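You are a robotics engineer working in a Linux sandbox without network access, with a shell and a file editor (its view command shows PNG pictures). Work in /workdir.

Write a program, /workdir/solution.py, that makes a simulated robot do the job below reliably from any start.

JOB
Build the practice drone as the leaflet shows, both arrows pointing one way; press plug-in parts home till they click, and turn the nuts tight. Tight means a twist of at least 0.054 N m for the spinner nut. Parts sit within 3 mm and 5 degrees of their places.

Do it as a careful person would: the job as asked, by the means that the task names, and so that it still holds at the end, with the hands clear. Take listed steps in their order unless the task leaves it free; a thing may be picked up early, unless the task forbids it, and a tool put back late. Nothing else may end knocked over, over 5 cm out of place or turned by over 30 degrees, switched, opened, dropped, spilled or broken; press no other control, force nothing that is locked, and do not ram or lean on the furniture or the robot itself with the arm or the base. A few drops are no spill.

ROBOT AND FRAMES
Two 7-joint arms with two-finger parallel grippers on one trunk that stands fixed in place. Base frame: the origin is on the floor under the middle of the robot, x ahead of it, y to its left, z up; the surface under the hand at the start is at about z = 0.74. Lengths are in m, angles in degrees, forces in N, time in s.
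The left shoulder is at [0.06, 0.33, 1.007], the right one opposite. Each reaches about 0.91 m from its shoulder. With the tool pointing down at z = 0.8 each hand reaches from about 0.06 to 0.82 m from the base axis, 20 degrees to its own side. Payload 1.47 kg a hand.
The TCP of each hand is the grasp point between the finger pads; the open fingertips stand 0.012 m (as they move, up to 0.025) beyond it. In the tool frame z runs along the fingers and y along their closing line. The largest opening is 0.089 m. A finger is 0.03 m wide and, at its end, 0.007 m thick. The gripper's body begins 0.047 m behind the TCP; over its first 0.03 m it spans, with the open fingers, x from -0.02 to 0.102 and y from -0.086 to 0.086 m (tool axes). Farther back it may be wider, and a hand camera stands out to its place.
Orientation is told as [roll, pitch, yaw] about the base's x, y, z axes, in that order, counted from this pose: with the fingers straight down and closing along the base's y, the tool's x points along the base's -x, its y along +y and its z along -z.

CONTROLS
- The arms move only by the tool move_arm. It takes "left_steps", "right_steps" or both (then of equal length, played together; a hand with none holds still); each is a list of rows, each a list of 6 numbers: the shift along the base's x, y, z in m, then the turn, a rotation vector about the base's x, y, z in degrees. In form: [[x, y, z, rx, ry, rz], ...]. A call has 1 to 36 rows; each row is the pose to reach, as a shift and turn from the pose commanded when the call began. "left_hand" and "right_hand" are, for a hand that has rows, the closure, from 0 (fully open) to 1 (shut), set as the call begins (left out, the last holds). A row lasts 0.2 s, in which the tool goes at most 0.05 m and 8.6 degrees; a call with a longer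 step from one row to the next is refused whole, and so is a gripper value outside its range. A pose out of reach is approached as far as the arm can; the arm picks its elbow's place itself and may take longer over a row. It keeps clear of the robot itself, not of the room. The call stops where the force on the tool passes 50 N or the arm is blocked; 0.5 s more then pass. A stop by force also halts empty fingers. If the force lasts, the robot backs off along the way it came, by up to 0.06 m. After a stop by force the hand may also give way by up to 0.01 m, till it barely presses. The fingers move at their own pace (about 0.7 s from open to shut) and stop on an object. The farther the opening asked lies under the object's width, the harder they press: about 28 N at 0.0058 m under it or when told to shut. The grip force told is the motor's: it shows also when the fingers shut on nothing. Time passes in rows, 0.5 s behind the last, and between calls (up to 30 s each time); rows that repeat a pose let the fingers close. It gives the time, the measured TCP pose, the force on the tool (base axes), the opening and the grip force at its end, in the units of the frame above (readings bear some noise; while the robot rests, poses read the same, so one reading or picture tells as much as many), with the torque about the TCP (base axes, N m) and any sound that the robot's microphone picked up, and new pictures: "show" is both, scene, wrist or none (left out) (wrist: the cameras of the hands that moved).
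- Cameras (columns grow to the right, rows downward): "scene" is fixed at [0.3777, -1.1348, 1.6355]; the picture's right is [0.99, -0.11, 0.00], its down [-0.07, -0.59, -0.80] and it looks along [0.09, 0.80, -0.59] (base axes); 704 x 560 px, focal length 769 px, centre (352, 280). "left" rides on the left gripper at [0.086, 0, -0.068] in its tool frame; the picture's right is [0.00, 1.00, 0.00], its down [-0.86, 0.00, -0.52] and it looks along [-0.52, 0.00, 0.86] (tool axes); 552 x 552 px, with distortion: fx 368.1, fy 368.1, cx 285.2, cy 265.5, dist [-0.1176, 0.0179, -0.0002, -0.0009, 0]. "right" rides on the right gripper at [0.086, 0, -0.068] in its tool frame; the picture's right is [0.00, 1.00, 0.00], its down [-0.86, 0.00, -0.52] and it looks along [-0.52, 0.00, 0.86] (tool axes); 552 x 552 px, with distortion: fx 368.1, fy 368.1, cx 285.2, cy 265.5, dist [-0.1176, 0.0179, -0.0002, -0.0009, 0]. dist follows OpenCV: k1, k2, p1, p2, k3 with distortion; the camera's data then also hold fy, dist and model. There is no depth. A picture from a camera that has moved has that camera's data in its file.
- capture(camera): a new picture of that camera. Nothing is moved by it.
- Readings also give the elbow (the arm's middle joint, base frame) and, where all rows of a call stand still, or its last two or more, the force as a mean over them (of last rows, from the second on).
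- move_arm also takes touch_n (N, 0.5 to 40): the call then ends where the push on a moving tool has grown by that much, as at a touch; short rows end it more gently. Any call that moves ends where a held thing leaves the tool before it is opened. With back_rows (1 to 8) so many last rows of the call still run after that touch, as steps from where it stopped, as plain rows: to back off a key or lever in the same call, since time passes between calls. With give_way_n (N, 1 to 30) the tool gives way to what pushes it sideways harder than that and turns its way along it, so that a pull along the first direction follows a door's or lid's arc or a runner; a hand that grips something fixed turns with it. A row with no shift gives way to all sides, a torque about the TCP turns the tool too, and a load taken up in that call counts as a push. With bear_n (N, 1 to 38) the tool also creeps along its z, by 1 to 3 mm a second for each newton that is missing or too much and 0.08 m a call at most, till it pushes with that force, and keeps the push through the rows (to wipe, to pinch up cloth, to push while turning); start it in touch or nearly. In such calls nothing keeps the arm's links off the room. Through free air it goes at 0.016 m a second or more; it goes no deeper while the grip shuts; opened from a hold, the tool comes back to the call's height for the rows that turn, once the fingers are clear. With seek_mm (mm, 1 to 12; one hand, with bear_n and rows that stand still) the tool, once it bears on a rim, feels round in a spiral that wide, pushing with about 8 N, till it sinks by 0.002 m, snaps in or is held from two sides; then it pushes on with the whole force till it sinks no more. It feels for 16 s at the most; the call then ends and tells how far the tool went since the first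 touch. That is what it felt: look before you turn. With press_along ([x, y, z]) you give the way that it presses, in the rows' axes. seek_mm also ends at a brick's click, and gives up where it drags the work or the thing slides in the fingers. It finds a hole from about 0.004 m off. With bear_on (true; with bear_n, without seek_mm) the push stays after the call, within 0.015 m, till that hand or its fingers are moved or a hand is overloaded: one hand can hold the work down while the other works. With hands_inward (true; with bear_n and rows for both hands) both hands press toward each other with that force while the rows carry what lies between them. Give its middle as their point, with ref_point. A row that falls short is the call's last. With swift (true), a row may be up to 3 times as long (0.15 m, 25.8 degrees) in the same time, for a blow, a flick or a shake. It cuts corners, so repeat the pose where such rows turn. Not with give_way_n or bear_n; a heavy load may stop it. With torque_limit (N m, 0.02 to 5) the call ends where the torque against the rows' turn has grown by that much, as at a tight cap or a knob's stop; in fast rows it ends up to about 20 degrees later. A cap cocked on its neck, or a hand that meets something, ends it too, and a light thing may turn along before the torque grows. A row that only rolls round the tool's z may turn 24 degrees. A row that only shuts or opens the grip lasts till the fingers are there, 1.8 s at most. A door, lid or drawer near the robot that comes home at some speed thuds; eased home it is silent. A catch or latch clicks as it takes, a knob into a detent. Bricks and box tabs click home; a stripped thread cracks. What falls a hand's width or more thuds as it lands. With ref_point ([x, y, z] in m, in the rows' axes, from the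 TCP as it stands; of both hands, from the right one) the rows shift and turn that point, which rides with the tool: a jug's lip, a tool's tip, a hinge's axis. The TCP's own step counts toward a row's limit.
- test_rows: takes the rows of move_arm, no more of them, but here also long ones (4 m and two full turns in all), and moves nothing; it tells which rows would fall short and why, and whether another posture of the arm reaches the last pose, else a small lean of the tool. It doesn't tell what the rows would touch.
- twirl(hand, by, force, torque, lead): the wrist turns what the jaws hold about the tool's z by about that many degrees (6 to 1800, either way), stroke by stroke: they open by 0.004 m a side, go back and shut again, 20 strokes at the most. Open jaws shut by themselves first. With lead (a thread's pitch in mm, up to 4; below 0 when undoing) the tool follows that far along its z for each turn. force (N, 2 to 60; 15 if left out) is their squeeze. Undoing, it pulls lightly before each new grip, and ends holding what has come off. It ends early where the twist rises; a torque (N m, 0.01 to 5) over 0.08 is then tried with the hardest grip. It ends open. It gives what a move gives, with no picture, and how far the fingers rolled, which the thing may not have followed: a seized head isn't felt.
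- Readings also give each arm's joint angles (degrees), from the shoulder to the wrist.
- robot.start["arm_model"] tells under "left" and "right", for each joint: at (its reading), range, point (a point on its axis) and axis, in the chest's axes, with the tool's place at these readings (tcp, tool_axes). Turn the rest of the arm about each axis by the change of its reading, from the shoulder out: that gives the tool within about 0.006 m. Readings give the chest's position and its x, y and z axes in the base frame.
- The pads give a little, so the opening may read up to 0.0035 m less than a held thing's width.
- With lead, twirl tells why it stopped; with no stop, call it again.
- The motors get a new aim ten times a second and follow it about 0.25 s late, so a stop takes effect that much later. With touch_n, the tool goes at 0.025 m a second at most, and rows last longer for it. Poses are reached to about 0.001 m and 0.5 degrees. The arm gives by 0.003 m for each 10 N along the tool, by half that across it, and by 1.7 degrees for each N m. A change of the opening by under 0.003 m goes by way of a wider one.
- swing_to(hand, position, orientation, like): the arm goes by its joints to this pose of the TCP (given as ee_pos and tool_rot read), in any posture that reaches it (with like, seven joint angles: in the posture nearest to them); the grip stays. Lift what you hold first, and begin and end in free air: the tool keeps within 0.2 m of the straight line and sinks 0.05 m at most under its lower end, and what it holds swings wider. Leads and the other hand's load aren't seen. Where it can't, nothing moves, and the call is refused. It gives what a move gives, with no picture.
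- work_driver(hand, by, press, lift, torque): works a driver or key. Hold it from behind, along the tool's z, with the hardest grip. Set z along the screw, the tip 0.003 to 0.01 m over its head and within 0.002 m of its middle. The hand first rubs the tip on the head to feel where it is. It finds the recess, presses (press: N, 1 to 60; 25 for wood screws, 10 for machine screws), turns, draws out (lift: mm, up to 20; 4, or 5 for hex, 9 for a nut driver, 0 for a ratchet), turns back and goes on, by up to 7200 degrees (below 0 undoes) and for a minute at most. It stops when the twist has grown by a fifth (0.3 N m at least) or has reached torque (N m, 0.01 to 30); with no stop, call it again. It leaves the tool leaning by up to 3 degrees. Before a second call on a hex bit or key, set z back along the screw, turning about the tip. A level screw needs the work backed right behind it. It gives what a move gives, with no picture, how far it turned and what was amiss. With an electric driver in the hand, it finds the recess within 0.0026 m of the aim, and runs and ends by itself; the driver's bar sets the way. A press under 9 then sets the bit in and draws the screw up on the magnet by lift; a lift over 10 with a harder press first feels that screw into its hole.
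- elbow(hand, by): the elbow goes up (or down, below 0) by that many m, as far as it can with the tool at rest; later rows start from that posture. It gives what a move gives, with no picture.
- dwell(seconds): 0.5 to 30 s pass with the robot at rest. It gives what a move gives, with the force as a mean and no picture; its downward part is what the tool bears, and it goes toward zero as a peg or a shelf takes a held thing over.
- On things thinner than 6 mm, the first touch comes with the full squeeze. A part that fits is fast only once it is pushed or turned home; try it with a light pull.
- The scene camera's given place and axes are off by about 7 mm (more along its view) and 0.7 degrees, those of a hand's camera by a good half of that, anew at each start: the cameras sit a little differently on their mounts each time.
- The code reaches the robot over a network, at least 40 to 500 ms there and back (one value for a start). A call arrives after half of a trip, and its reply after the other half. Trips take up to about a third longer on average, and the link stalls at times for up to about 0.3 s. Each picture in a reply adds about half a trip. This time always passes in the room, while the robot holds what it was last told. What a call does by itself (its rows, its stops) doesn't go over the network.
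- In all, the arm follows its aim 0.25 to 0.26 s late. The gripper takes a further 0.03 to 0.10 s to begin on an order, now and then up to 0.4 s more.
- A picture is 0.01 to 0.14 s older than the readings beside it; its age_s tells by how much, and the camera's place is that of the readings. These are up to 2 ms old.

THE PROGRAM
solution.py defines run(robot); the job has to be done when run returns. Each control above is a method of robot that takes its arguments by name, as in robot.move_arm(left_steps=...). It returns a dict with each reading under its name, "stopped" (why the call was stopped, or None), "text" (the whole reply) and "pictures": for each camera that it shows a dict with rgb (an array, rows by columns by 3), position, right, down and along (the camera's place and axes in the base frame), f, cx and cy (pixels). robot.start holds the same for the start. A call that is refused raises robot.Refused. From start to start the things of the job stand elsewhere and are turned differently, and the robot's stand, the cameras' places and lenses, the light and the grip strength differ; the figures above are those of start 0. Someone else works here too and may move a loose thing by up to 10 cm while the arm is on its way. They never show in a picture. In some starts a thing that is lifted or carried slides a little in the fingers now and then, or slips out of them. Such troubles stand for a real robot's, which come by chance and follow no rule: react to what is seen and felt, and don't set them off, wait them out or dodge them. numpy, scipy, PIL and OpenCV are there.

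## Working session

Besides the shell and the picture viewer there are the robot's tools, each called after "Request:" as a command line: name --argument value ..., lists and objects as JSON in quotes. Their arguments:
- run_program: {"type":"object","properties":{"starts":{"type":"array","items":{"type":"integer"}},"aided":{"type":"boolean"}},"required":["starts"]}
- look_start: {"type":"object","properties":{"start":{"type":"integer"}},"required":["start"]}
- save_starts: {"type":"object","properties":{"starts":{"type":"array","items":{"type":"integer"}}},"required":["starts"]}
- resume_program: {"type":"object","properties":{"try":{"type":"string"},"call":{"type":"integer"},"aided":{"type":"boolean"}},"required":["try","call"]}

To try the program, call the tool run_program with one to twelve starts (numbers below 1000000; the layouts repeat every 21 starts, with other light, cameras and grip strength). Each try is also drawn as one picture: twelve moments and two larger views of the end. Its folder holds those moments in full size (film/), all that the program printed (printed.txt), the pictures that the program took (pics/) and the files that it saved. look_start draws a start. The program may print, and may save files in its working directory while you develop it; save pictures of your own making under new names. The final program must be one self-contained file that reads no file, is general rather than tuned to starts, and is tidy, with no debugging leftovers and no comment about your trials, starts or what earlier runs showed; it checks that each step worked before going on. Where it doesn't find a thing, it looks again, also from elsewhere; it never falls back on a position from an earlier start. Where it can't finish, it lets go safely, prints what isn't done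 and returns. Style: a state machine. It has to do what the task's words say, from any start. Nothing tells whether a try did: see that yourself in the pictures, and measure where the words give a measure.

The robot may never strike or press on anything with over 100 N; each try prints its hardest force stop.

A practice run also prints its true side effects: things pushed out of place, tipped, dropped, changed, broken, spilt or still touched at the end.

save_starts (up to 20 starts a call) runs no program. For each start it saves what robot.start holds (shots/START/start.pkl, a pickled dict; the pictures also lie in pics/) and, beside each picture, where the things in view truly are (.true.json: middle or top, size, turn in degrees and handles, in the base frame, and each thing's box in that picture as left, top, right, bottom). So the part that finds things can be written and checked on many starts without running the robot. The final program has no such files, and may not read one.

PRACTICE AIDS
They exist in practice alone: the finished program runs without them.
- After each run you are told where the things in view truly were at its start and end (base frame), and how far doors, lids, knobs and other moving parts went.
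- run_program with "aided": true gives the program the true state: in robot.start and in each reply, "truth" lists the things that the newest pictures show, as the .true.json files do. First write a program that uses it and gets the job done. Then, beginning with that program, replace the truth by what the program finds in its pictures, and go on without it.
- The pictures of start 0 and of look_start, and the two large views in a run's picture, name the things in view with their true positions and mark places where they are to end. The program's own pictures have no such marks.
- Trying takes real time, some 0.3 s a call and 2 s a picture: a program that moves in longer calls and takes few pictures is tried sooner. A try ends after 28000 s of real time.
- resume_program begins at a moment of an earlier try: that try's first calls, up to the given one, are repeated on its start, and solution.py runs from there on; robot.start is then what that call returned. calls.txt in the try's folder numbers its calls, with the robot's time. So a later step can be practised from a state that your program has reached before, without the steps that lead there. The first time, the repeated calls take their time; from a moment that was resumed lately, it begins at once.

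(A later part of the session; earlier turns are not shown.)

```bash
cd /workdir && cat src/40_arm.py
```

```text
# ---------------------------------------------------------------- the arms

BENT_ELBOW = 45  # with a straighter elbow a pose counts as out of reach
CRUISE = 75 * MM  # the least height over the table at which anything travels
TORQUE = 0.08  # N m, for the nuts; tight is 0.054
PITCH = 0.8  # mm, of their thread


class Setback(Exception):
    """Something did not go as planned."""


class Bump(Setback):
    """The hand met something that was not known to be there."""


class FellShort(Setback):
    """The arm did not get as far as it was asked to."""


class Kinematics:
    """Inverse kinematics with the elbow up, for many poses at once."""

    def __init__(self, model, chest):
        self.at = np.array(model["at"], float)
        self.limits = np.array(model["range"], float)
        self.points = np.array(model["point"]) + chest
        self.axes = unit(np.array(model["axis"], float))
        self.tcp = np.array(model["tcp"]) + chest
        self.tool = np.array(model["tool_axes"]).T
        self.shoulder = self.points[1]
        self.sense = np.sign(self.axes[0, 2])

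    def forward(self, joints):
        count = len(joints)
        spin, offset = np.tile(np.eye(3), (count, 1, 1)), np.zeros((count, 3))
        axes, points = [], []
        for i in range(7):
            axis, point = spin @ self.axes[i], spin @ self.points[i] + offset
            angle = np.radians(joints[:, i, None] - self.at[i])
            joint = Rotation.from_rotvec(axis * angle).as_matrix()
            spin = joint @ spin
            offset = np.einsum("nij,nj->ni", joint, offset - point) + point
            axes.append(axis)
            points.append(point)
        tcp = spin @ self.tcp + offset
        axes, points = np.array(axes), np.array(points)
        jacobian = np.concatenate([np.cross(axes, tcp - points), 0.3 * axes], axis=2)
        return tcp, spin @ self.tool, jacobian.transpose(1, 2, 0)

    def solve(self, poses):
        """Joint angles for the poses, and whether each is well within reach."""
        poses = np.array(poses).reshape(-1, 4, 4)
        azimuth = bearing((poses[:, :3, 3] - self.shoulder).T)
        joints = np.tile([0.0, 20, 0, 100, 0, 60, 0], (len(poses), 1))
        joints[:, 0] = self.sense * azimuth
        joints[:, 6] = self.sense * wrap(azimuth - bearing(poses[:, :3, 1].T) - 90)
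        for _ in range(25):
            tcp, tool, jacobian = self.forward(joints)
            twist = Rotation.from_matrix(poses[:, :3, :3] @ tool.transpose(0, 2, 1))
            error = np.c_[poses[:, :3, 3] - tcp, 0.3 * twist.as_rotvec()]
            jacobian[:, :, 2] = 0
            across = jacobian.transpose(0, 2, 1)
            step = across @ np.linalg.solve(jacobian @ across + 1e-4 * np.eye(6), error[..., None])
            joints += np.clip(np.degrees(step[..., 0]), -15, 15)
        joints[:, 6] = wrap(joints[:, 6])
        inside = (joints > self.limits[:, 0] + 8) & (joints < self.limits[:, 1] - 8)
        return joints, (length(error) < 0.3 * MM) & inside.all(axis=1) & (joints[:, 3] > BENT_ELBOW)


class Arm:
    """One arm. Rows count from the last command; aim is where that command leaves the tool."""

    def __init__(self, robot, hand, sounds):
        self.robot, self.hand, self.sounds = robot, hand, sounds
        self.kinematics = Kinematics(robot.start["arm_model"][hand], np.array(robot.start["chest position"]))
        self.shoulder = self.kinematics.shoulder
        self.side = np.sign(self.shoulder[1])
        self.lens = Lens()
        self.reply = robot.start
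        self.aim = self.destination = self.pose
        self.shunned = []  # destinations at which something went wrong

    def read(self, name):
        return np.array(self.reply[f"{self.hand}_{name}"], float)

    @property
    def pose(self):
        pose = shift(self.read("ee_pos"))
        pose[:3, :3] = Rotation.from_euler("xyz", self.read("tool_rot"), degrees=True).as_matrix()
        return pose @ turn(Y * 180)

    @property
    def opening(self):
        return float(self.read("grip_width"))

    def azimuth(self, point):
        return bearing(point - self.shoulder)

    def distance(self, points):
        return length((points - self.shoulder)[..., :2])

    def stretch(self, poses):
        """How far the wrist is from the shoulder."""
        return length(poses[..., :3, 3] - 0.25 * poses[..., :3, 2] - self.shoulder)

    def drawn_in(self, pose, by):
        return shift(unit((self.shoulder - place(pose)) * [1, 1, 0]) * max(by, 0)) @ pose

    def strain(self, poses):
        """How awkward each pose is; infinite if it is out of reach."""
        poses = np.reshape(poses, (-1, 4, 4))
        strain = np.full(len(poses), np.inf)
        hopeful = self.stretch(poses) < 0.74
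        if hopeful.any():
            joints, reached = self.kinematics.solve(poses[hopeful])
            roll = abs(joints[:, 6])
            awkward = 0.02 * roll + 0.3 * np.maximum(roll - 120, 0) + 0.2 * np.maximum(60 - joints[:, 3], 0)
            across = -self.side * self.kinematics.sense * joints[:, 0]
            awkward += np.clip(30 - joints[:, 5], 0, 30) + np.maximum(across - 65, 0)
            strain[hopeful] = np.where(reached, awkward + 0.1 * abs(joints[:, 4]), np.inf)
        for pose in self.shunned:
            alike = (poses[:, :3, :3] * pose[:3, :3]).sum(axis=(1, 2)) > 1 + 2 * np.cos(np.radians(22))
            strain += 10 * (alike & (length((poses - pose)[:, :2, 3]) < 0.04))
        return strain

    def call(self, control, **arguments):
        try:
            self.reply = getattr(self.robot, control)(**arguments)
        except self.robot.Refused as refusal:
            raise Setback(str(refusal)) from refusal
        for heard in re.findall(r"heard: (.*)", self.reply["text"]):
            self.sounds.extend(re.findall(r"snap|click|pop", heard))
        return self.reply["stopped"]

    def play(self, rows, opening=None, **options):
        if opening is not None:
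            options[f"{self.hand}_hand"] = float(np.clip(1 - opening / OPEN, 0, 1))
        options[f"{self.hand}_steps"] = np.array(rows, float).tolist()
        return self.call("move_arm", **options)

    def stay(self, rows=1, **options):
        return self.play(np.zeros((rows, 6)), **options)

    def look(self):
        self.stay(show="wrist")
        view = View(self.reply["pictures"][self.hand], self.lens, self.opening)
        self.aim = view.tool
        return view

    def follow(self, poses, **options):
        """Goes through the poses, one a row. Tells why it was stopped, if it was."""
        for first in range(0, len(poses), 20):
            batch = poses[first:first + 20]
            stopped = self.play([step_between(self.aim, pose) for pose in batch], **options)
            self.aim, miss = self.pose, step_between(self.pose, batch[-1])
            if stopped:
                return stopped
            if length(miss[:3]) > 8 * MM or length(miss[3:]) > 4:
                raise FellShort("the arm fell short")
            self.aim = batch[-1]
        return None

    def line(self, goal, fast=30 * MM, slow=3 * MM):
        """Poses along a direct move that eases in and out, stays within reach and turns the way the wrist allows."""
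        start = self.aim
        near = self.azimuth(place(start)) - self.kinematics.sense * self.read("joint angles")[6], self.azimuth(place(goal))
        first, last = (about + wrap(bearing(pose[:3, 1]) + 90 - about) for about, pose in zip(near, (start, goal)))
        if abs(wrap(last - first)) < 10:
            last = first + wrap(last - first)
        rest = step_between(start, moved_to(turn(Z * (first - last)) @ goal, place(goal)))
        span = max(length(rest[:3]), (abs(last - first) + length(rest[3:])) / 8 * fast, 0.1 * MM)
        steps = []
        while sum(steps) < span:
            steps.insert(len(steps) // 2, min(fast, slow * 1.5 ** max(0, len(steps) // 2 - 1)))
        poses = [nudged(nudged(start, rest * share), np.r_[0, 0, 0, Z * (last - first) * share])
                 for share in np.cumsum(steps) / sum(steps)]
        farthest = max(self.stretch(start), self.stretch(goal), 0.66)
        return [self.drawn_in(pose, self.stretch(pose) - farthest) for pose in poses]

    def move(self, goal, fast=30 * MM, **options):
        stopped = self.follow(self.line(goal, fast), **options)
        if stopped:
            raise Bump(stopped) if "force" in stopped else Setback(stopped)

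    def rise(self, height):
        """Goes up by that height, or as far as the arm reaches."""
        with contextlib.suppress(FellShort):
            self.move(raised(self.aim, height), fast=8 * MM)

    def creep(self, goal, force, pace=1.5 * MM):
        """Moves slowly; tells whether it met that force on the way."""
        return bool(self.follow(self.line(goal, pace), touch_n=force))

    def press(self, force, rows=np.zeros((3, 6)), **options):
        self.play(rows, bear_n=force, press_along=[0, 0, -1], **options)
        self.aim = self.pose

    def twirl(self, by, squeeze):
        """Turns a nut down its thread. Tells how far the fingers went, and whether they met the torque."""
        stopped = self.call("twirl", hand=self.hand, by=by, force=squeeze, torque=TORQUE, lead=PITCH)
        self.aim = self.pose
        return self.reply.get("fingers rolled", 0), "twist" in (stopped or "")

    def travel(self, goal, room, load=None, **options):
        """Goes up, across and down to the goal, over everything in the room; load: points of what it holds."""
        self.destination = goal
        opening = max(self.opening, options.get("opening", 0))
        points = np.concatenate([*gripper_points(round(opening / MM)), *([] if load is None else [load])])
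        if not self.is_at(goal, 0.02, 10):
            path = np.array(self.line(goal, 10 * MM, 10 * MM) + [self.aim])
            lack = np.maximum(room.intrusion(path, opening, load) + 0.02,
                              TABLE + CRUISE - spread(path, points)[..., 2].min(axis=1))
            level = (path[:, 2, 3] + lack)[lack > 0].max(initial=0)
            if abs(self.read("joint angles")[2]) > 60:
                self.call("elbow", hand=self.hand, by=0.2)
            if level > self.aim[2, 3] + 5 * MM:
                self.move(raised(self.aim, level - self.aim[2, 3]))
            self.cross(raised(goal, level - goal[2, 3]) if level > goal[2, 3] + 5 * MM else goal, **options)
        if apply(goal, points)[:, 2].min() < TABLE + CRUISE - 0.01:
            options.update(touch_n=8, fast=4 * MM)
        if not self.is_at(goal, 0.1 * MM, 0.1) or abs(options.get("opening", self.opening) - self.opening) > 2 * MM:
            self.move(goal, **options)

    def cross(self, goal, **options):
        """Moves through free air: by rows, or else, where the wrist flips over on the way, by the joints."""
        with contextlib.suppress(FellShort):
            self.move(goal, **options)
            if abs(self.read("joint angles")[4]) < 110:
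                return
        self.rise(0.08)
        self.swing(raised(goal, 0.08))

    def is_at(self, goal, distance, angle):
        step = step_between(self.aim, goal)
        return length(step[:3]) < distance and length(step[3:]) < angle

    def swing(self, goal):
        angles = Rotation.from_matrix((goal @ turn(Y * 180))[:3, :3]).as_euler("xyz", degrees=True)
        limits = self.kinematics.limits
        like = np.clip(self.kinematics.solve(goal)[0][0], limits[:, 0] + 3, limits[:, 1] - 3)
        stopped = self.call("swing_to", hand=self.hand, position=place(goal).tolist(),
                            orientation=angles.tolist(), like=like.tolist())
        self.aim = self.pose if stopped else goal
        if stopped:
            raise Setback(stopped)

    def climb(self):
        """Goes up to where a swing is safe, drawing in if the arm is stretched."""
        if self.aim[2, 3] < TABLE + 0.2:
            with contextlib.suppress(FellShort):
                self.move(self.drawn_in(raised(self.aim, TABLE + 0.22 - self.aim[2, 3]), self.distance(place(self.aim)) - 0.66))

    def park(self):
        self.climb()
        self.swing(tool_pose([0.33, 0.6 * self.side, TABLE + 0.31], 45 * self.side))
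```

```bash
cd /workdir && cat src/15_parts.py && cat src/30_space.py
```

```text
# ---------------------------------------------------------------- the kit
# Sizes are in millimetres. Every part stands on z = 0; the frame's nose points along +y.

class Kind:
    """A sort of part: its looks, how it can come to rest and where it is gripped.

    period: the turn about its axis after which it is the same (0 if it is round).
    widths: its width across y and, if it may be gripped so too, across x.
    band: the heights between which the pads may hold it.
    """

    def __init__(self, name, solids, period, widths, band, tumbles):
        self.name, self.solids, self.period = name, solids, period
        self.colour = solids[0].colour
        self.widths, self.band = np.array(widths) * MM, np.array(band) * MM
        self.points = corners(solids)
        self.middle = Z * (solids[0].points[:, 2].min() + solids[0].points[:, 2].max()) / 2
        self.radius = length(self.points - self.middle).max()
        self.area = ConvexHull(self.points[:, :2]).volume
        self.rests = [self.set_on(turn(tumble), 0) for tumble in [(0, 0, 0), *tumbles]]

    def bottom(self, pose):
        return apply(pose, self.points)[:, 2].min()

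    def set_on(self, pose, level):
        return raised(pose, level - self.bottom(pose))


class Part:
    """A part, and where it is thought to be."""

    def __init__(self, kind, pose):
        self.kind, self.solids, self.pose = kind, kind.solids, pose
        self.axis = Z  # where it pointed when it was last set down

    @property
    def middle(self):
        return apply(self.pose, self.kind.middle)


def arrow(colour, tail, neck, tip, shaft, head, z):
    return [slab(colour, [(0, tip), (head, neck)], z, z + 0.2), slab(colour, [(shaft, tail), (shaft, neck)], z, z + 0.2)]


def motor(colour):
    solids = [lathe(colour, [(14, 8), (14, 28), (12.3, 29.5)]),
              lathe("metal", [(9.5, 0), (9.5, 8)], sides=6),
              lathe("metal", [(2.4, 29), (2.4, 45.4), (1.5, 46.4)], sides=12)]
    solids += [spun(lathe("black", [(1.5, 29.5), (1.5, 29.7)], (9.6, 0), 10), 60 * k) for k in range(6)]
    return Kind(f"{colour} motor", solids, 60, [28], (11, 28), [(90, 0, 0), (54, 0, 0)])


def propeller(colour, pitch):
    chords = [(8, 2.6), (20, 6.1), (32, 8.6), (45, 9.1), (60, 8.1), (75, 5.8), (85, 1.8)]
    blade = Solid(colour, [(x, i * y, 4.6 + i * y * pitch + z) for x, y in chords for i in (-1, 1) for z in (-0.4, 0.4)])
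    solids = [lathe(colour, [(7.9, 0), (7.9, 8.9)]), blade, spun(blade, 180),
              lathe("metal", [(3, 8.9), (3, 9.1)], sides=12)]
    return Kind(f"{colour} propeller", solids, 180, [16], (1.5, 9), [])


def rotor(colour):
    """A motor that has its propeller and nut on; it is held by the nut."""
    solids = [*MOTORS[colour].solids, lifted(PROPELLERS[colour].solids[0], 29.5), lifted(NUT.solids[0], 38.5)]
    return Kind(f"{colour} rotor", solids, 60, [16], (40.5, 49.9), [(90, 0, 0)])


ARM_ANGLES = {"red": 45, "green": -45, "blue": -135, "yellow": 135}
SOCKETS = {colour: apply(turn(Z * angle), Y * 150) for colour, angle in ARM_ANGLES.items()}


def frame_solids():
    solids = [slab("black", [(3.3, 108.3), (28.4, 85), (28.4, -59.5), (19.5, -93), (14, -99.6)], 25.2, 30),
              block("grey", [(20.8, 25.8, 30), (20.8, 25.8, 36.2)], (0, 47)),
              block("grey", [(20.9, 39.5, 30), (20.9, 39.5, 39)], (0, -30)),
              lathe("grey", [(8.8, 30), (8.8, 41.9)], (0, -86)),
              *arrow("orange", 81.3, 90.7, 102.9, 3.5, 10.2, 30)]
    for colour, angle in ARM_ANGLES.items():
        solids += [lathe(colour, [(13.7, 24.2), (17.75, 30), (17.75, 38)], SOCKETS[colour], 6),
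                   spun(slab("black", [(8.2, 30), (8.2, 138)], 25.8, 29.1), angle),
                   spun(slab(colour, [(8.8, 90.65), (8.8, 95.2)], 25.1, 32.1), angle),
                   lathe("black", [(8, 0), (8, 24.2)], SOCKETS[colour], 12)]
    return solids


SIDES = [(90, 0, 0), (0, 90, 0), (180, 0, 0)]
FRAME = Kind("frame", frame_solids(), 360, [57], (20, 30), [])
CONTROLLER = Kind("flight controller",
                  [block("purple", [(17.75, 17.75, 6.2), (17.75, 17.75, 16.4), (17, 17, 17)]),
                   block("black", [(9, 3.5, 0), (9, 3.5, 6.2)]), *arrow("white", -13.7, -1.8, 13.6, 3.7, 11, 17)],
                  360, [36, 36], (8, 16.4), [*SIDES, (-90, 0, 0), (0, -90, 0), (23, 0, 0), (-23, 0, 0)])
CANOPY = Kind("canopy",
              [block("white", [(24.1, 29.1, 0), (24.1, 29.1, 20.3), (18.6, 23.6, 25.3)]),
               *[block("black", [(12.9, 0.75, 25.3), (12.9, 0.75, 25.5)], (0, 6 * k)) for k in range(-2, 3)]],
              180, [58, 48], (7, 20.3), SIDES)
BATTERY = Kind("battery",
               [block("teal", [(15.8, 34, 0), (17.25, 35.55, 1.6), (17.25, 35.55, 22.7), (15.8, 34, 24)]),
                block("white", [(10, 23, 24), (10, 23, 24.2)])],
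               180, [71, 34.5], (11, 22.7), SIDES)
MAST = Kind("antenna mast",
            [lathe("black", [(19, 49), (19, 57.5), (15.3, 60.9)]), lathe("black", [(6.4, 10.9), (6.4, 49)], sides=12),
             lathe("metal", [(3.9, 0), (3.9, 10.9)], sides=12), lathe("grey", [(11, 60.9), (11, 61.2)])],
            0, [38], (46, 57.5), [(72, 0, 0), (62, 0, 0), (180, 0, 0)])
NUT = Kind("spinner nut",
           [lathe("metal", [(7.9, 0), (7.9, 11.4), (7.5, 14), (5.7, 18), (3.1, 21), (0.8, 22.7)])],
           0, [16], (2, 11.4), [(90, 0, 0)])
MOTORS = {colour: motor(colour) for colour in ARM_ANGLES}
BLACK_PROPELLER, ORANGE_PROPELLER = propeller("black", -0.28), propeller("orange", 0.28)
PROPELLERS = {"red": BLACK_PROPELLER, "blue": BLACK_PROPELLER, "green": ORANGE_PROPELLER, "yellow": ORANGE_PROPELLER}
ROTORS = {colour: rotor(colour) for colour in ARM_ANGLES}
THREADED = (NUT, *ROTORS.values())
SWEEP = [lathe("black", [(86, 0), (86, 8)])]  # the space that a spinning propeller takes

Step = namedtuple("Step", "kind seat arm")  # seat: the part's place on the frame; arm: that arm's colour
LEAFLET = [Step(CONTROLLER, shift(np.array([0, 47, 31]) * MM), None),
           Step(CANOPY, shift(np.array([0, 47, 30]) * MM), None),
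           Step(BATTERY, shift(np.array([0, -30, 30]) * MM), None),
           *[Step(MOTORS[c], shift((SOCKETS[c] + Z * 31) * MM), c) for c in MOTORS],
           Step(MAST, shift(np.array([0, -86, 31]) * MM), None),
           *[Step(PROPELLERS[c], shift((SOCKETS[c] + Z * 60.5) * MM), c) for c in PROPELLERS],
           *[Step(NUT, shift((SOCKETS[c] + Z * 69.5) * MM), c) for c in MOTORS]]


# ---------------------------------------------------------------- room to move

CELL = 2 * MM
CHART = level_grid(np.array([0.6, 0, TABLE]), np.array([0.45, 0.9]), CELL)
HOLDER, TALL = 8 * MM, 0.3


def cells(points):
    index = np.round((points[..., :2] - CHART[0, 0, :2]) / CELL)
    return np.clip(index, 0, np.array(CHART.shape[1::-1]) - 1).astype(np.int32)


def under(chart, points):
    index = cells(points)
    return chart[index[..., 1], index[..., 0]]


def spread(poses, points):
    """The points at each of the poses."""
    poses = np.reshape(poses, (-1, 4, 4))
    return points @ poses[:, :3, :3].transpose(0, 2, 1) + poses[:, None, :3, 3]


def grown(chart, distance):
    return cv2.dilate(chart, disc(distance / CELL))


def distance_to(mask):
    return cv2.distanceTransform(np.uint8(mask == 0), cv2.DIST_L2, 5) * CELL


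def patches(mask):
    """The connected parts of the mask, the largest first."""
    count, labels = cv2.connectedComponents(np.uint8(mask))
    return sorted((labels == label for label in range(1, count)), key=lambda patch: -patch.sum())


def filled(mask):
    return cv2.fillConvexPoly(np.zeros(mask.shape, np.uint8), cv2.convexHull(cv2.findNonZero(np.uint8(mask))), 1) > 0


def relief(things):
    """How high the things stand over each cell of the table."""
    heights = np.zeros(CHART.shape[:2], np.float32)
    pieces = [apply(thing.pose, solid.points) for thing in things for solid in thing.solids]
    for points in sorted(pieces, key=lambda points: points[:, 2].max()):
        cv2.fillConvexPoly(heights, cv2.convexHull(cells(points)), points[:, 2].max() - TABLE)
    return heights


def leaning_board(patch):
    """A bound on the height of the leaflet's stand, which leans back from its front edge."""
    rows = np.nonzero(patch.any(axis=1))[0]
    x, y = CHART[rows, patch[rows].argmax(axis=1), :2].T
    slope = np.median((x[30:] - x[:-30]) / (y[30:] - y[:-30])) if len(rows) > 30 else 0
    depth = CHART[..., 0] - slope * CHART[..., 1] - np.min(x - slope * y)
    return np.minimum(0.015 + 2 * depth, TALL)


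class Ground:
    """The table top and what is on it besides the kit: low grey holders, the leaflet, other things (taken as tall)."""

    def __init__(self, views, known):
        counts = 0
        for view in views:
            free = view.clear > cv2.dilate(silhouettes(view, known), disc(3))
            edges = cv2.dilate(cv2.Canny(np.uint8(np.clip(view.image[..., 1], 0, 255)), 40, 70), disc(4))
            layers = np.dstack([free, cv2.erode(view.mask("table"), disc(1)), view.mask("grey"), edges > 0])
            counts = counts + levelled(view, np.uint8(layers * free[..., None]), CHART + Z * HOLDER / 2)
        seen, table, grey, edges = cv2.split(counts)
        bare = patches(cv2.morphologyEx(np.uint8(table > 0), cv2.MORPH_OPEN, disc(2)))[0]
        self.top = filled(bare)
        low, high = CHART[self.top][:, :2].min(axis=0), np.minimum(CHART[self.top][:, :2].max(axis=0), 0.92)
        self.area = (low + high) / 2, (high - low) / 2 + 0.02
        beyond = (distance_to(self.top) > 0.09) & (CHART[..., 0] > low[0])
        self.heights = np.float32(beyond * TALL / 2)
        standing = [thing for thing in known if apply(thing.pose, corners(thing.solids))[:, 2].min() < TABLE + 3 * MM]
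        covered = self.top & ~bare & (distance_to(relief(standing)) > 6 * MM)
        for patch in patches(cv2.morphologyEx(np.uint8(covered), cv2.MORPH_OPEN, np.ones((13, 13)))):
            sides = np.array(cv2.minAreaRect(cv2.findNonZero(np.uint8(patch)))[1]) * CELL
            if sides.min() < 0.16 and sides.max() < 0.28 and grey[patch].sum() > 0.6 * seen[patch].sum():
                self.heights[filled(patch)] = HOLDER
            elif sides.max() > 0.35 and sides.min() > 0.08:
                self.heights[patch] = leaning_board(patch)[patch]
            elif (seen[patch] > 0).mean() > 0.5:
                self.heights[patch] = TALL
        self.rough = (edges > 0.5 * seen) & (distance_to(self.heights != np.float32(HOLDER)) > 8 * MM)

    def explain(self, part):
        """Drops the unknown thing that has turned out to be this part."""
        self.heights[(self.heights == np.float32(TALL)) & (distance_to(relief([part])) < 0.03)] = 0


class Room:
    """The heights that the gripper has to stay above."""

    def __init__(self, ground, things):
        self.ground, self.relief = ground, relief(things)
        self.heights = np.maximum(ground.heights, self.relief)
        self.near = TABLE + grown(self.heights, 2 * MM) + 0.5 * MM
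        self.wide = TABLE + grown(self.heights, 9 * MM)

    def intrusion(self, tools, opening, load=None):
        """For each pose of the tool, how far it would have to rise to be clear."""
        tips, body = gripper_points(round(opening / MM))
        tips, body = spread(tools, tips), spread(tools, body if load is None else np.r_[body, load])
        return np.maximum((under(self.near, tips) - tips[..., 2]).max(axis=1),
                          (under(self.wide, body) + 3 * MM - body[..., 2]).max(axis=1))

    def crowding(self, tools, opening):
        """For each pose, the share of the fingertips that comes close to something."""
        tips = spread(tools, gripper_points(round(opening / MM))[0])
        return ((under(self.wide, tips) > tips[..., 2]) | under(self.ground.rough, tips) & (tips[..., 2] < TABLE + 0.025)).mean(axis=1)

    def overhangs(self, part):
        """Whether something reaches over the part, so that it can't be lifted."""
        own = relief([part])
        return ((self.relief > own + 3 * MM) & (distance_to(own == 0) > 1.5 * CELL)).any()

    def clearance(self):
        """How far each cell is from the nearest thing or edge."""
        return distance_to((self.heights > 0) | ~self.ground.top)
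```

```bash
cd /workdir && cat dev/trace.py dev/drop.py dev/dry.py dev/ed.py dev/build.sh; ls runs/028_start69 | head -20; ls runs/028_start69 | wc -l
```

```text
# ================================================================ development tracing
import time as _time, pickle as _pickle, sys as _sys, base64 as _b64, zlib as _zlib, traceback as _tb
_LOG = open("trace.txt", "w"); _N = [0, 0]; _T0 = _time.time(); _JOB = []
np.set_printoptions(suppress=True, linewidth=200)
def _log(*a): print(*a, file=_LOG, flush=True)
_print = print
def print(*a, **k):
    if "file" in k or not str(a[0]).startswith("Fitted"): _print(*a, **k)
    if "file" not in k: _print("##", *a, file=_LOG, flush=True)
def _p(pose): return f"{((place(pose) - Z * TABLE) / MM).round(1)} y{bearing(pose[:3, 0]):.1f} t{min(tilt(pose), 180 - tilt(pose)):.1f}"
_call = Arm.call
def _traced_call(self, control, **k):
    n = len(self.sounds); _N[0] += 1
    try: r = _call(self, control, **k)
    except Setback as e:
        _N[0] -= 1; _log(f"  REFUSED {control} {e}"); raise
    o = self.reply; rows = k.get(self.hand + "_steps")
    opts = {a.replace(self.hand + "_", ""): (round(b, 2) if isinstance(b, float) else b) for a, b in k.items() if not isinstance(b, list) and a != "hand"}
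    extra = {a: b for a, b in o.items() if a not in ("stopped", "text", "time_s", "pictures", "truth") and not a.startswith(("left", "right", "chest", "stopped", "heard"))}
    if control == "move_arm" and len(rows) == 5 and not np.any(rows): extra["mean"] = self.read("mean force").tolist()
    _log(f"  {_N[0]} {o['time_s']} {self.hand[0]} {control[:5]}{len(rows) if rows else ''} {opts or ''} {_p(self.pose)} F{self.read('contact_force')} w{self.opening / MM:.1f} J={self.read('joint angles')[2:].round().astype(int)}", self.sounds[n:] or "", (r or "").split("; the commanded")[0].split("hand): ")[-1], extra or "")
    if o.get("pictures"):
        pic = dict(o["pictures"][self.hand]); pic["rgb"] = cv2.imencode(".jpg", pic["rgb"], [cv2.IMWRITE_JPEG_QUALITY, 98, cv2.IMWRITE_JPEG_SAMPLING_FACTOR, cv2.IMWRITE_JPEG_SAMPLING_FACTOR_444])[1]
        _pickle.dump(dict(n=_N[0], pic=pic, hand=self.hand, opening=self.opening, truth=o.get("truth"), state=_state(_JOB[0], False)), _VIEWS); _VIEWS.flush()
    return r
_VIEWS = open("views.pkl", "wb")
Arm.call = _traced_call
_fit = fit
def fit(views, solids, pose, *a, **k):
    r = _fit(views, solids, pose, *a, **k); who = _sys._getframe(1).f_code.co_name
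    if not who.startswith("examine"):
        s = step_between(pose, r.pose); _log(f"     fit/{who} {r.score:.2f} n{r.count} d{(s[:3] / MM).round(1)}{s[3:].round(1)}")
    return r
_find = find
def find(kind, *a, **k):
    r = _find(kind, *a, **k); _log(f"     find {kind.name}:", [f"{f.score:.2f} {_p(f.pose)}" for f in r]); return r
_NAMES = {k.name: k for k in KINDS}
def _state(job, full=True):
    d = dict(frame=job.frame, done=[(s.kind.name, s.seat, s.arm) for s in job.done], todo=[(s.kind.name, s.seat, s.arm) for s in job.todo],
             loose=[(p.kind.name, p.pose) for p in job.loose], part=job.loose.index(job.part) if job.part in job.loose else None, held=job.held,
             arm=job.arms.index(job.arm), arms=[(a.lens.error, a.lens.gain, a.aim, None) for a in job.arms], n=_N[0])
    if full: d.update(ground=job.ground and job.ground.__dict__, start={k: job.arms[0].robot.start[k] for k in ("arm_model", "chest position")})
    return d
def _restore(job, d):
    job.frame, job.held = d["frame"], d["held"]
    job.done, job.todo = ([Step(_NAMES[n], s, a) for n, s, a in d[key]] for key in ("done", "todo"))
    job.loose = [Part(_NAMES[n], p) for n, p in d["loose"]]; job.arm = job.arms[d["arm"]]; _N[0] = d["n"]
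    job.part = None if d["part"] is None else job.loose[d["part"]]
    for a, v in zip(job.arms, d["arms"]): a.lens.error, a.lens.gain, a.aim, a.bias = v
    if d.get("ground"): job.ground = Ground.__new__(Ground); job.ground.__dict__.update(d["ground"])
def _wrap(name):
    f = getattr(Job, name)
    def g(self, *a, **k):
        if name == "choose":
            open(f"state_{_N[0]:04d}.pkz", "wb").write(_zlib.compress(_pickle.dumps(_state(self))))
            if len(self.done) >= _STOP_AFTER: return None
        t = _time.process_time()
        if name != "make_plan": _log(f"{name} [{self.part.kind.name if self.part else ''}] real {_time.time() - _T0:.0f}")
        r = f(self, *a, **k)
        if name == "make_plan":
            _log(f"     plan {self.errand} direct={self.direct}", r and f"{r.arm.hand} cost {r.cost:.0f} lean {r.grip.lean} w{r.grip.width / MM:.0f} from {_p(self.part.pose)} to {_p(r.goal)}", f"{_time.process_time() - t:.1f}s")
        return r
    setattr(Job, name, g)
for _name in "survey choose slide_frame search make_room make_plan inspect grasp carry set_down line_up insert set_nut regrip press_home tighten press_motor check recover put_back final_check".split():
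    if hasattr(Job, _name): _wrap(_name)
def run(robot):
    if _RESUME:
        d = _pickle.loads(_zlib.decompress(_b64.b64decode(_RESUME)))
        for k, v in d["start"].items(): robot.start.setdefault(k, v)
    job = Job(robot); _JOB.append(job)
    if _RESUME:
        _restore(job, d); job.survey = lambda: job.choose
    try: job.run()
    except Exception: print(_tb.format_exc()[-900:])
    print(f"done {len(job.done)}/16 sim {job.arm.reply['time_s']} real {_time.time() - _T0:.0f}")
def _truth(job, tag):
    arm = job.arm
    ts = [t for t in arm.reply.get("truth") or [] if length(np.array(t["centre"][:2]) - place(job.frame @ job.done[-1].seat)[:2]) < .02 or "frame" in t["name"]]
    _log("   TRUTH", tag, [(t["name"][-5:], t["centre"], t["yaw"], t["tilt"]) for t in ts], [round(wrap(bearing((job.frame @ s.seat)[:3, 0]), 180)) for s in job.done if s.kind in PROPELLERS.values()])
_check = Job.check
def _checked(self):
    r = _check(self); _truth(self, "check"); return r
Job.check = _checked

# ---- deliberate drops (development only)
_RNG = [None]; _DROPPED = set(); _ARMED = [False]
_follow = Arm.follow
def _dropping_follow(self, poses, **k):
    if _ARMED[0] and length((place(poses[-1]) - place(poses[0]))[:2]) > .05:
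        _ARMED[0] = False; job = _JOB[0]; _DROPPED.add(title(job.todo[0]))
        far = np.array([length((place(p) - place(poses[-1]))[:2]) for p in poses])
        i = int(np.argmin(abs(far - _RNG[0].uniform(0, min(far[0], .22)))))
        i = max(i, 1); _follow(self, poses[:i]); _follow(self, poses[i:i + 1] * 2, opening=self.opening + 8 * MM)
        self.stay(3, opening=0); self.look()
        _log("## DROP", title(job.todo[0]), _p(self.pose))
        print("D", job.part.kind.name, end=": "); _PEND[0] = True
        return "dropped"
    return _follow(self, poses, **k)
Arm.follow = _dropping_follow
_PEND = [False]
_carry = Job.carry
def _carry2(self):
    _RNG[0] = _RNG[0] or np.random.default_rng(int(self.frame[0, 3] * 1e7))
    _ARMED[0] = self.direct and title(self.todo[0]) not in _DROPPED and self.part.kind not in ROTORS.values() and _RNG[0].random() < (_P_DROP if len(self.done) > 7 or len(self.done) < 2 else .15)
    try: return _carry(self)
    finally: _ARMED[0] = False
Job.carry = _carry2
def print(*a, **k):
    if "file" in k: return _print(*a, **k)
    _print("##", *a, file=_LOG, flush=True); t = str(a[0])
    if t.startswith("Fitted"):
        if _PEND[0]: _print("ok")
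        _PEND[0] = False
    elif t.startswith("Trying"):
        if "dropped" not in t: _print(t.split()[-1][:6], end=" ")
    else: _print(*a, **k)
def _abandon(self, reason, real=Job.abandon):
    step = self.todo[0] if self.todo else None
    _print("FAIL", _N[0]); _log("## FAIL", reason); _PEND[0] = False
    if step is None or _N[0] > 1500: return
    self.held = None; self.arm.stay(3, opening=OPEN); self.arm.park()
    self.todo = [s for s in self.todo[1:] if not (step.arm and s.arm == step.arm)]; self.setbacks = self.relays = 0; self.covered = []
    self.survey = lambda: self.choose; self.run()
Job.abandon = _abandon
MOST_SETBACKS = 7
_final = Job.final_check
def _final2(self):
    nuts = [s for s in self.done if s.kind is NUT]
    if nuts and "rotor" not in _DROPPED:
        _DROPPED.add("rotor"); step = nuts[_RNG[0].integers(len(nuts))]; seat = self.frame @ step.seat
        room = Room(self.ground, self.drone([s for s in self.done if s is not step]))
        _, arm, grip, goal = plan_fitting(self.arms, Part(NUT, seat), seat, room); self.use(arm)
        arm.travel(raised(goal @ grip.pose, CLEAR), self.room(), opening=.028); arm.look(); self.take_hold(raised(goal @ grip.pose, .002), .016)
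        arm.rise(.012); out = apply(turn(Z * _RNG[0].uniform(-90, 90)), unit((place(seat) - place(self.frame)) * [1, 1, 0]))
        with contextlib.suppress(Setback): arm.move(shift(out * .022) @ arm.aim)
        arm.stay(3, opening=.05); arm.rise(.08); arm.park(); print("D rotor", step.arm, end=": "); _PEND[0] = True
    return _final(self)
Job.final_check = _final2
_let_go = Job.let_go
def _let_go2(self, width):
    if _sys._getframe(1).f_code.co_name == "press_home" and self.part.kind not in PROPELLERS.values() and _RNG[0].random() < .15:
        self.arm.move(raised(self.arm.pose, .0015)); self.arm.stay(2); print("TUG", self.part.kind.name, self.sounds, end=": "); _PEND[0] = True
    return _let_go(self, width)
Job.let_go = _let_go2
from u3 import *
def jobof(k):
    if os.path.exists(k): return load(k)
    job=load('runs/015_start31/state_0088.pkz')
    job.frame=pickle.load(open(f'tmp/cal_{k}.pkl','rb'))[0];job.ground.__dict__.update(pickle.load(open(f'tmp/ground_{k}.pkl','rb')))
    job.loose=[Part(KINDS_[n],p) for n,p in pickle.load(open(f'tmp/parts_{k}.pkl','rb'))];return job
if __name__=='__main__':
  for k in sys.argv[1:]:
    job=jobof(k);t0=time.time();out=f'== {k} frame {place(job.frame)[:2].round(2)}:'
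    for it in range(40):
        if not job.todo: break
        st=job.choose().__name__
        if st=='slide_frame':
            goal,b=plan_slide(job.arms,job.drone(job.done),job.ground,job.loose,[])
            if not b:
                s=step_between(job.frame,goal);out+=f' SLIDE{(s[:2]*1e3).round()}{s[5]:.0f}'
                job.relocate_frame=lambda:None
                def use(a): raise GiveUp(a.hand)
                job.use=use
                try: job.slide_frame()
                except Exception as e: out+=f'({e})'
                job.frame=goal;continue
            job.slide_frame()
        if not job.part: out+=' MISSING';job.done.append(job.todo.pop(0));continue
        p=job.make_plan();nm=job.part.kind.name.split();nm=nm[0][0]+nm[-1][:3]
        if not p: out+=f' {nm}:NOPLAN({place(job.part.pose).round(2)} {job.errand})';job.loose.remove(job.part);continue
        if job.direct: out+=f' {nm}:{p.arm.hand[0]}{p.grip.lean or ""}'+(f'(c{p.cost:.0f})' if p.cost>25 else '');job.loose.remove(job.part);job.done.append(job.todo.pop(0));job.relays=0
        else: out+=f' {nm}:{job.errand.upper()}-{p.arm.hand[0]}{p.grip.lean or ""}{place(p.goal)[:2].round(2)}t{tilt(p.goal):.0f}';job.part.pose=p.goal if tilt(p.goal)>30 else shift(np.r_[place(p.goal)[:2],TABLE])@turn(Z*bearing(p.goal[:3,0]));job.relays+=1
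    print(out,f'{time.time()-t0:.0f}s',flush=True)
import glob
def sub(a,b,n=1):
    fs=[f for f in glob.glob('/workdir/src/*.py')+['/workdir/dev/trace.py'] if a in open(f).read()]
    assert sum(open(f).read().count(a) for f in fs)==n,(a,[(f,open(f).read().count(a)) for f in fs])
    for f in fs:
        s=open(f).read();open(f,'w').write(s.replace(a,b))
def redef(name,text,where=None):
    import re
    fs=[f for f in glob.glob('/workdir/src/*.py') if re.search(rf'^ *(def|class) {name}[(:]',open(f).read(),re.M) and (where is None or where in f)];assert len(fs)==1,(name,fs)
    L=open(fs[0]).read().split('\n');ids=[i for i,l in enumerate(L) if re.match(rf' *(def|class) {name}[(:]',l)];assert len(ids)==1,(name,ids)
    i=ids[0];ind=len(L[i])-len(L[i].lstrip());j=i+1
    while j<len(L) and (not L[j].strip() or len(L[j])-len(L[j].lstrip())>ind): j+=1
    if text:
        while not L[j-1].strip(): j-=1
    L[i:j]=text.strip('\n').split('\n') if text else []
    open(fs[0],'w').write('\n'.join(L))
#!/bin/bash
# build.sh [stop_after] [state file]
cd /workdir; cat src/*.py dev/trace.py > solution.py
echo "_STOP_AFTER = ${1:-99}" >> solution.py
if [ -n "$2" ]; then echo "_RESUME = '$(base64 -w0 $2)'" >> solution.py; else echo "_RESUME = None" >> solution.py; fi
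python -m py_compile solution.py
calls.txt
film
film.png
pics
printed.txt
solution.py
state_0061.pkz
state_0087.pkz
state_0113.pkz
state_0137.pkz
state_0163.pkz
state_0188.pkz
state_0215.pkz
state_0241.pkz
state_0267.pkz
state_0291.pkz
state_0317.pkz
state_0346.pkz
state_0370.pkz
state_0391.pkz
32
```

```bash
cd /workdir && ls runs/028_start69/state* | tr '\n' ' '; cat dev/u3.py | head -30; grep -n "plan \|^##" runs/028_start69/trace.txt | cut -c1-170 | sed -n 18,45p
```

```text
runs/028_start69/state_0061.pkz runs/028_start69/state_0087.pkz runs/028_start69/state_0113.pkz runs/028_start69/state_0137.pkz runs/028_start69/state_0163.pkz runs/028_start69/state_0188.pkz runs/028_start69/state_0215.pkz runs/028_start69/state_0241.pkz runs/028_start69/state_0267.pkz runs/028_start69/state_0291.pkz runs/028_start69/state_0317.pkz runs/028_start69/state_0346.pkz runs/028_start69/state_0370.pkz runs/028_start69/state_0391.pkz runs/028_start69/state_0412.pkz runs/028_start69/state_0433.pkz runs/028_start69/state_0454.pkz runs/028_start69/state_0475.pkz runs/028_start69/state_0496.pkz runs/028_start69/state_0517.pkz runs/028_start69/state_0538.pkz runs/028_start69/state_0559.pkz runs/028_start69/state_0580.pkz runs/028_start69/state_0601.pkz from lib import *
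import zlib
class R:
    class Refused(Exception): pass
_NAMES={k.name:k for k in KINDS}
def load(path):
    d=pickle.loads(zlib.decompress(open(path,'rb').read()))
    r=R();r.start=dict(pickle.load(open('/workdir/tmp/start.pkl','rb')));r.start.update(d['start']);job=Job(r)
    job.frame,job.held=d['frame'],d['held']
    job.done,job.todo=([Step(_NAMES[n],s,a) for n,s,a in d[key]] for key in('done','todo'))
    job.loose=[Part(_NAMES[n],p) for n,p in d['loose']];job.arm=job.arms[d['arm']]
    for a,v in zip(job.arms,d['arms']): a.lens.error,a.lens.gain,a.aim,a.bias=v
    job.ground=Ground.__new__(Ground);job.ground.__dict__.update(d['ground'])
    return job
if __name__=='__main__':
    if not os.path.exists('tmp/start.pkl'): pickle.dump(survey(21)[0]['start'],open('tmp/start.pkl','wb'))
    job=load('runs/015_start31/state_0088.pkz');a=job.arms[0]
    print(a.kinematics.limits.T)
    for p in [tool_pose([.585,-.045,.85],-35,55),tool_pose([.607,-.06,.878],-35,31)]+[aimed_at(np.array([x,y,TABLE]),d,h,l) for x,y,d,h,l in SURVEY]:
        print(place(p).round(2),a.kinematics.solve(p)[0].round(),a.strain(p))
    job=load('runs/015_start22/state_0162.pkz')
    goal,b=plan_slide(job.arms,job.frame,job.ground,job.loose);print(place(job.frame),bearing(job.frame[:3,0]),step_between(job.frame,goal))
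    for arm,grip in itertools.product(job.arms,frame_grips()):
        print(arm.hand,[(Room(job.ground,job.drone(job.done,f)[1:]+job.loose).intrusion(f@grip.pose,grip.width+SLACK).round(3),arm.strain(f@grip.pose).round()) for f in (job.frame,goal)])
    job=load('runs/015_start34/state_0107.pkz') if os.path.exists('runs/015_start34/state_0107.pkz') else load(sorted(glob.glob('runs/015_start34/state_*'))[1])
    job.choose();p=job.make_plan();print(job.part.kind.name,p.grip.width,p.cost);room=job.room(job.part)
    for w in (0,4,8,12):
        t=p.goal@p.grip.pose;tips,body=gripper_points(round(p.grip.width/MM+w));tips,body=apply(t,tips),apply(t,body)
        print(w,(under(room.near,tips)-tips[:,2]).max(),(under(room.wide,body)+3*MM-body[:,2]).max())
418:     plan aside direct=False right cost 4 lean 0 w16 from [ 583.8 -217.4    0. ] y-0.0 t0.0 to [ 578. -356.    0.] y-30.0 t0.0 1.4s
428:     plan aside direct=False right cost 4 lean 0 w16 from [ 583.6 -217.3    0. ] y0.1 t0.0 to [ 578. -356.    0.] y-29.9 t0.0 1.3s
469:     plan fit direct=True left cost 15 lean 10 w28 from [436.6 451.2   0. ] y-6.4 t0.0 to [ 620.4 -151.2   31. ] y-6.1 t0.0 1.6s
478:     plan fit direct=True left cost 15 lean 10 w28 from [436.4 451.2   0. ] y53.5 t0.0 to [ 620.4 -151.2   31. ] y53.9 t0.0 1.2s
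523:## Fitted: blue motor on the blue arm
527:     plan fit direct=True left cost 6 lean 0 w28 from [662.1 130.6   0. ] y4.0 t0.0 to [ 409.4 -128.6   31. ] y-66.2 t0.0 0.8s
535:     plan fit direct=True left cost 6 lean 0 w28 from [662.2 130.9   0. ] y4.0 t0.0 to [ 409.2 -128.6   31. ] y-66.1 t0.0 0.9s
580:## Fitted: yellow motor on the yellow arm
584:     plan fit direct=True right cost 8 lean 0 w38 from [ 443.1 -337.9    8. ] y-0.9 t0.0 to [ 517.1 -120.2   31. ] y23.9 t0.0 2.9s
594:     plan fit direct=True right cost 8 lean 0 w38 from [ 443.  -337.7    8. ] y-0.3 t0.0 to [ 517.1 -120.2   31. ] y23.9 t0.0 2.3s
638:## Fitted: antenna mast
642:     plan fit direct=True left cost 19 lean 0 w16 from [568.5 389.1  16. ] y6.4 t0.0 to [431.8  82.6  60.5] y-96.2 t0.0 0.1s
652:     plan fit direct=True left cost 19 lean 0 w16 from [568.3 389.1  16. ] y6.3 t0.0 to [431.8  82.6  60.5] y-96.2 t0.0 0.1s
699:## Fitted: black propeller on the red arm
703:     plan fit direct=False left cost 17 lean 0 w16 from [574.6 335.6  16. ] y6.5 t0.0 to [708. 502.   0.] y6.5 t0.0 1.5s
711:     plan fit direct=False left cost 17 lean 0 w16 from [574.6 335.5  16. ] y6.5 t0.0 to [708. 502.   0.] y6.5 t0.0 1.5s
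751:     plan fit direct=False left cost 4 lean 0 w16 from [708. 502.   0.] y6.5 t0.0 to [708. 502.   0.] y6.5 t0.0 1.6s
758:     plan fit direct=False left cost 4 lean 0 w16 from [708.  502.2   0. ] y6.6 t0.0 to [708. 502.   0.] y6.6 t0.0 1.5s
796:     plan fit direct=False left cost 4 lean 0 w16 from [708. 502.   0.] y6.6 t0.0 to [708. 502.   0.] y6.6 t0.0 1.5s
803:     plan fit direct=False left cost 4 lean 0 w16 from [708.3 502.1   0. ] y6.4 t0.0 to [708. 502.   0.] y6.4 t0.0 1.5s
841:     plan fit direct=False left cost 4 lean 0 w16 from [708. 502.   0.] y6.4 t0.0 to [708. 502.   0.] y6.4 t0.0 1.5s
848:     plan fit direct=False left cost 4 lean 0 w16 from [708.5 502.1   0. ] y6.0 t0.0 to [708. 502.   0.] y6.0 t0.0 1.5s
886:     plan fit direct=False left cost 4 lean 0 w16 from [708. 502.   0.] y6.0 t0.0 to [708. 502.   0.] y6.0 t0.0 1.5s
893:     plan fit direct=False left cost 4 lean 0 w16 from [708.6 501.8   0. ] y6.1 t0.0 to [708. 502.   0.] y6.1 t0.0 1.5s
931:     plan fit direct=False left cost 4 lean 0 w16 from [708. 502.   0.] y6.1 t0.0 to [708. 502.   0.] y6.1 t0.0 1.6s
938:     plan fit direct=False left cost 4 lean 0 w16 from [707.5 503.2   0. ] y6.1 t0.0 to [708. 504.   0.] y6.1 t0.0 1.5s
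976:     plan fit direct=False left cost 4 lean 0 w16 from [708. 504.   0.] y6.1 t0.0 to [708. 504.   0.] y6.1 t0.0 1.5s
983:     plan fit direct=False left cost 4 lean 0 w16 from [707.9 504.6   0. ] y6.1 t0.0 to [708. 504.   0.] y6.1 t0.0 1.5s
```

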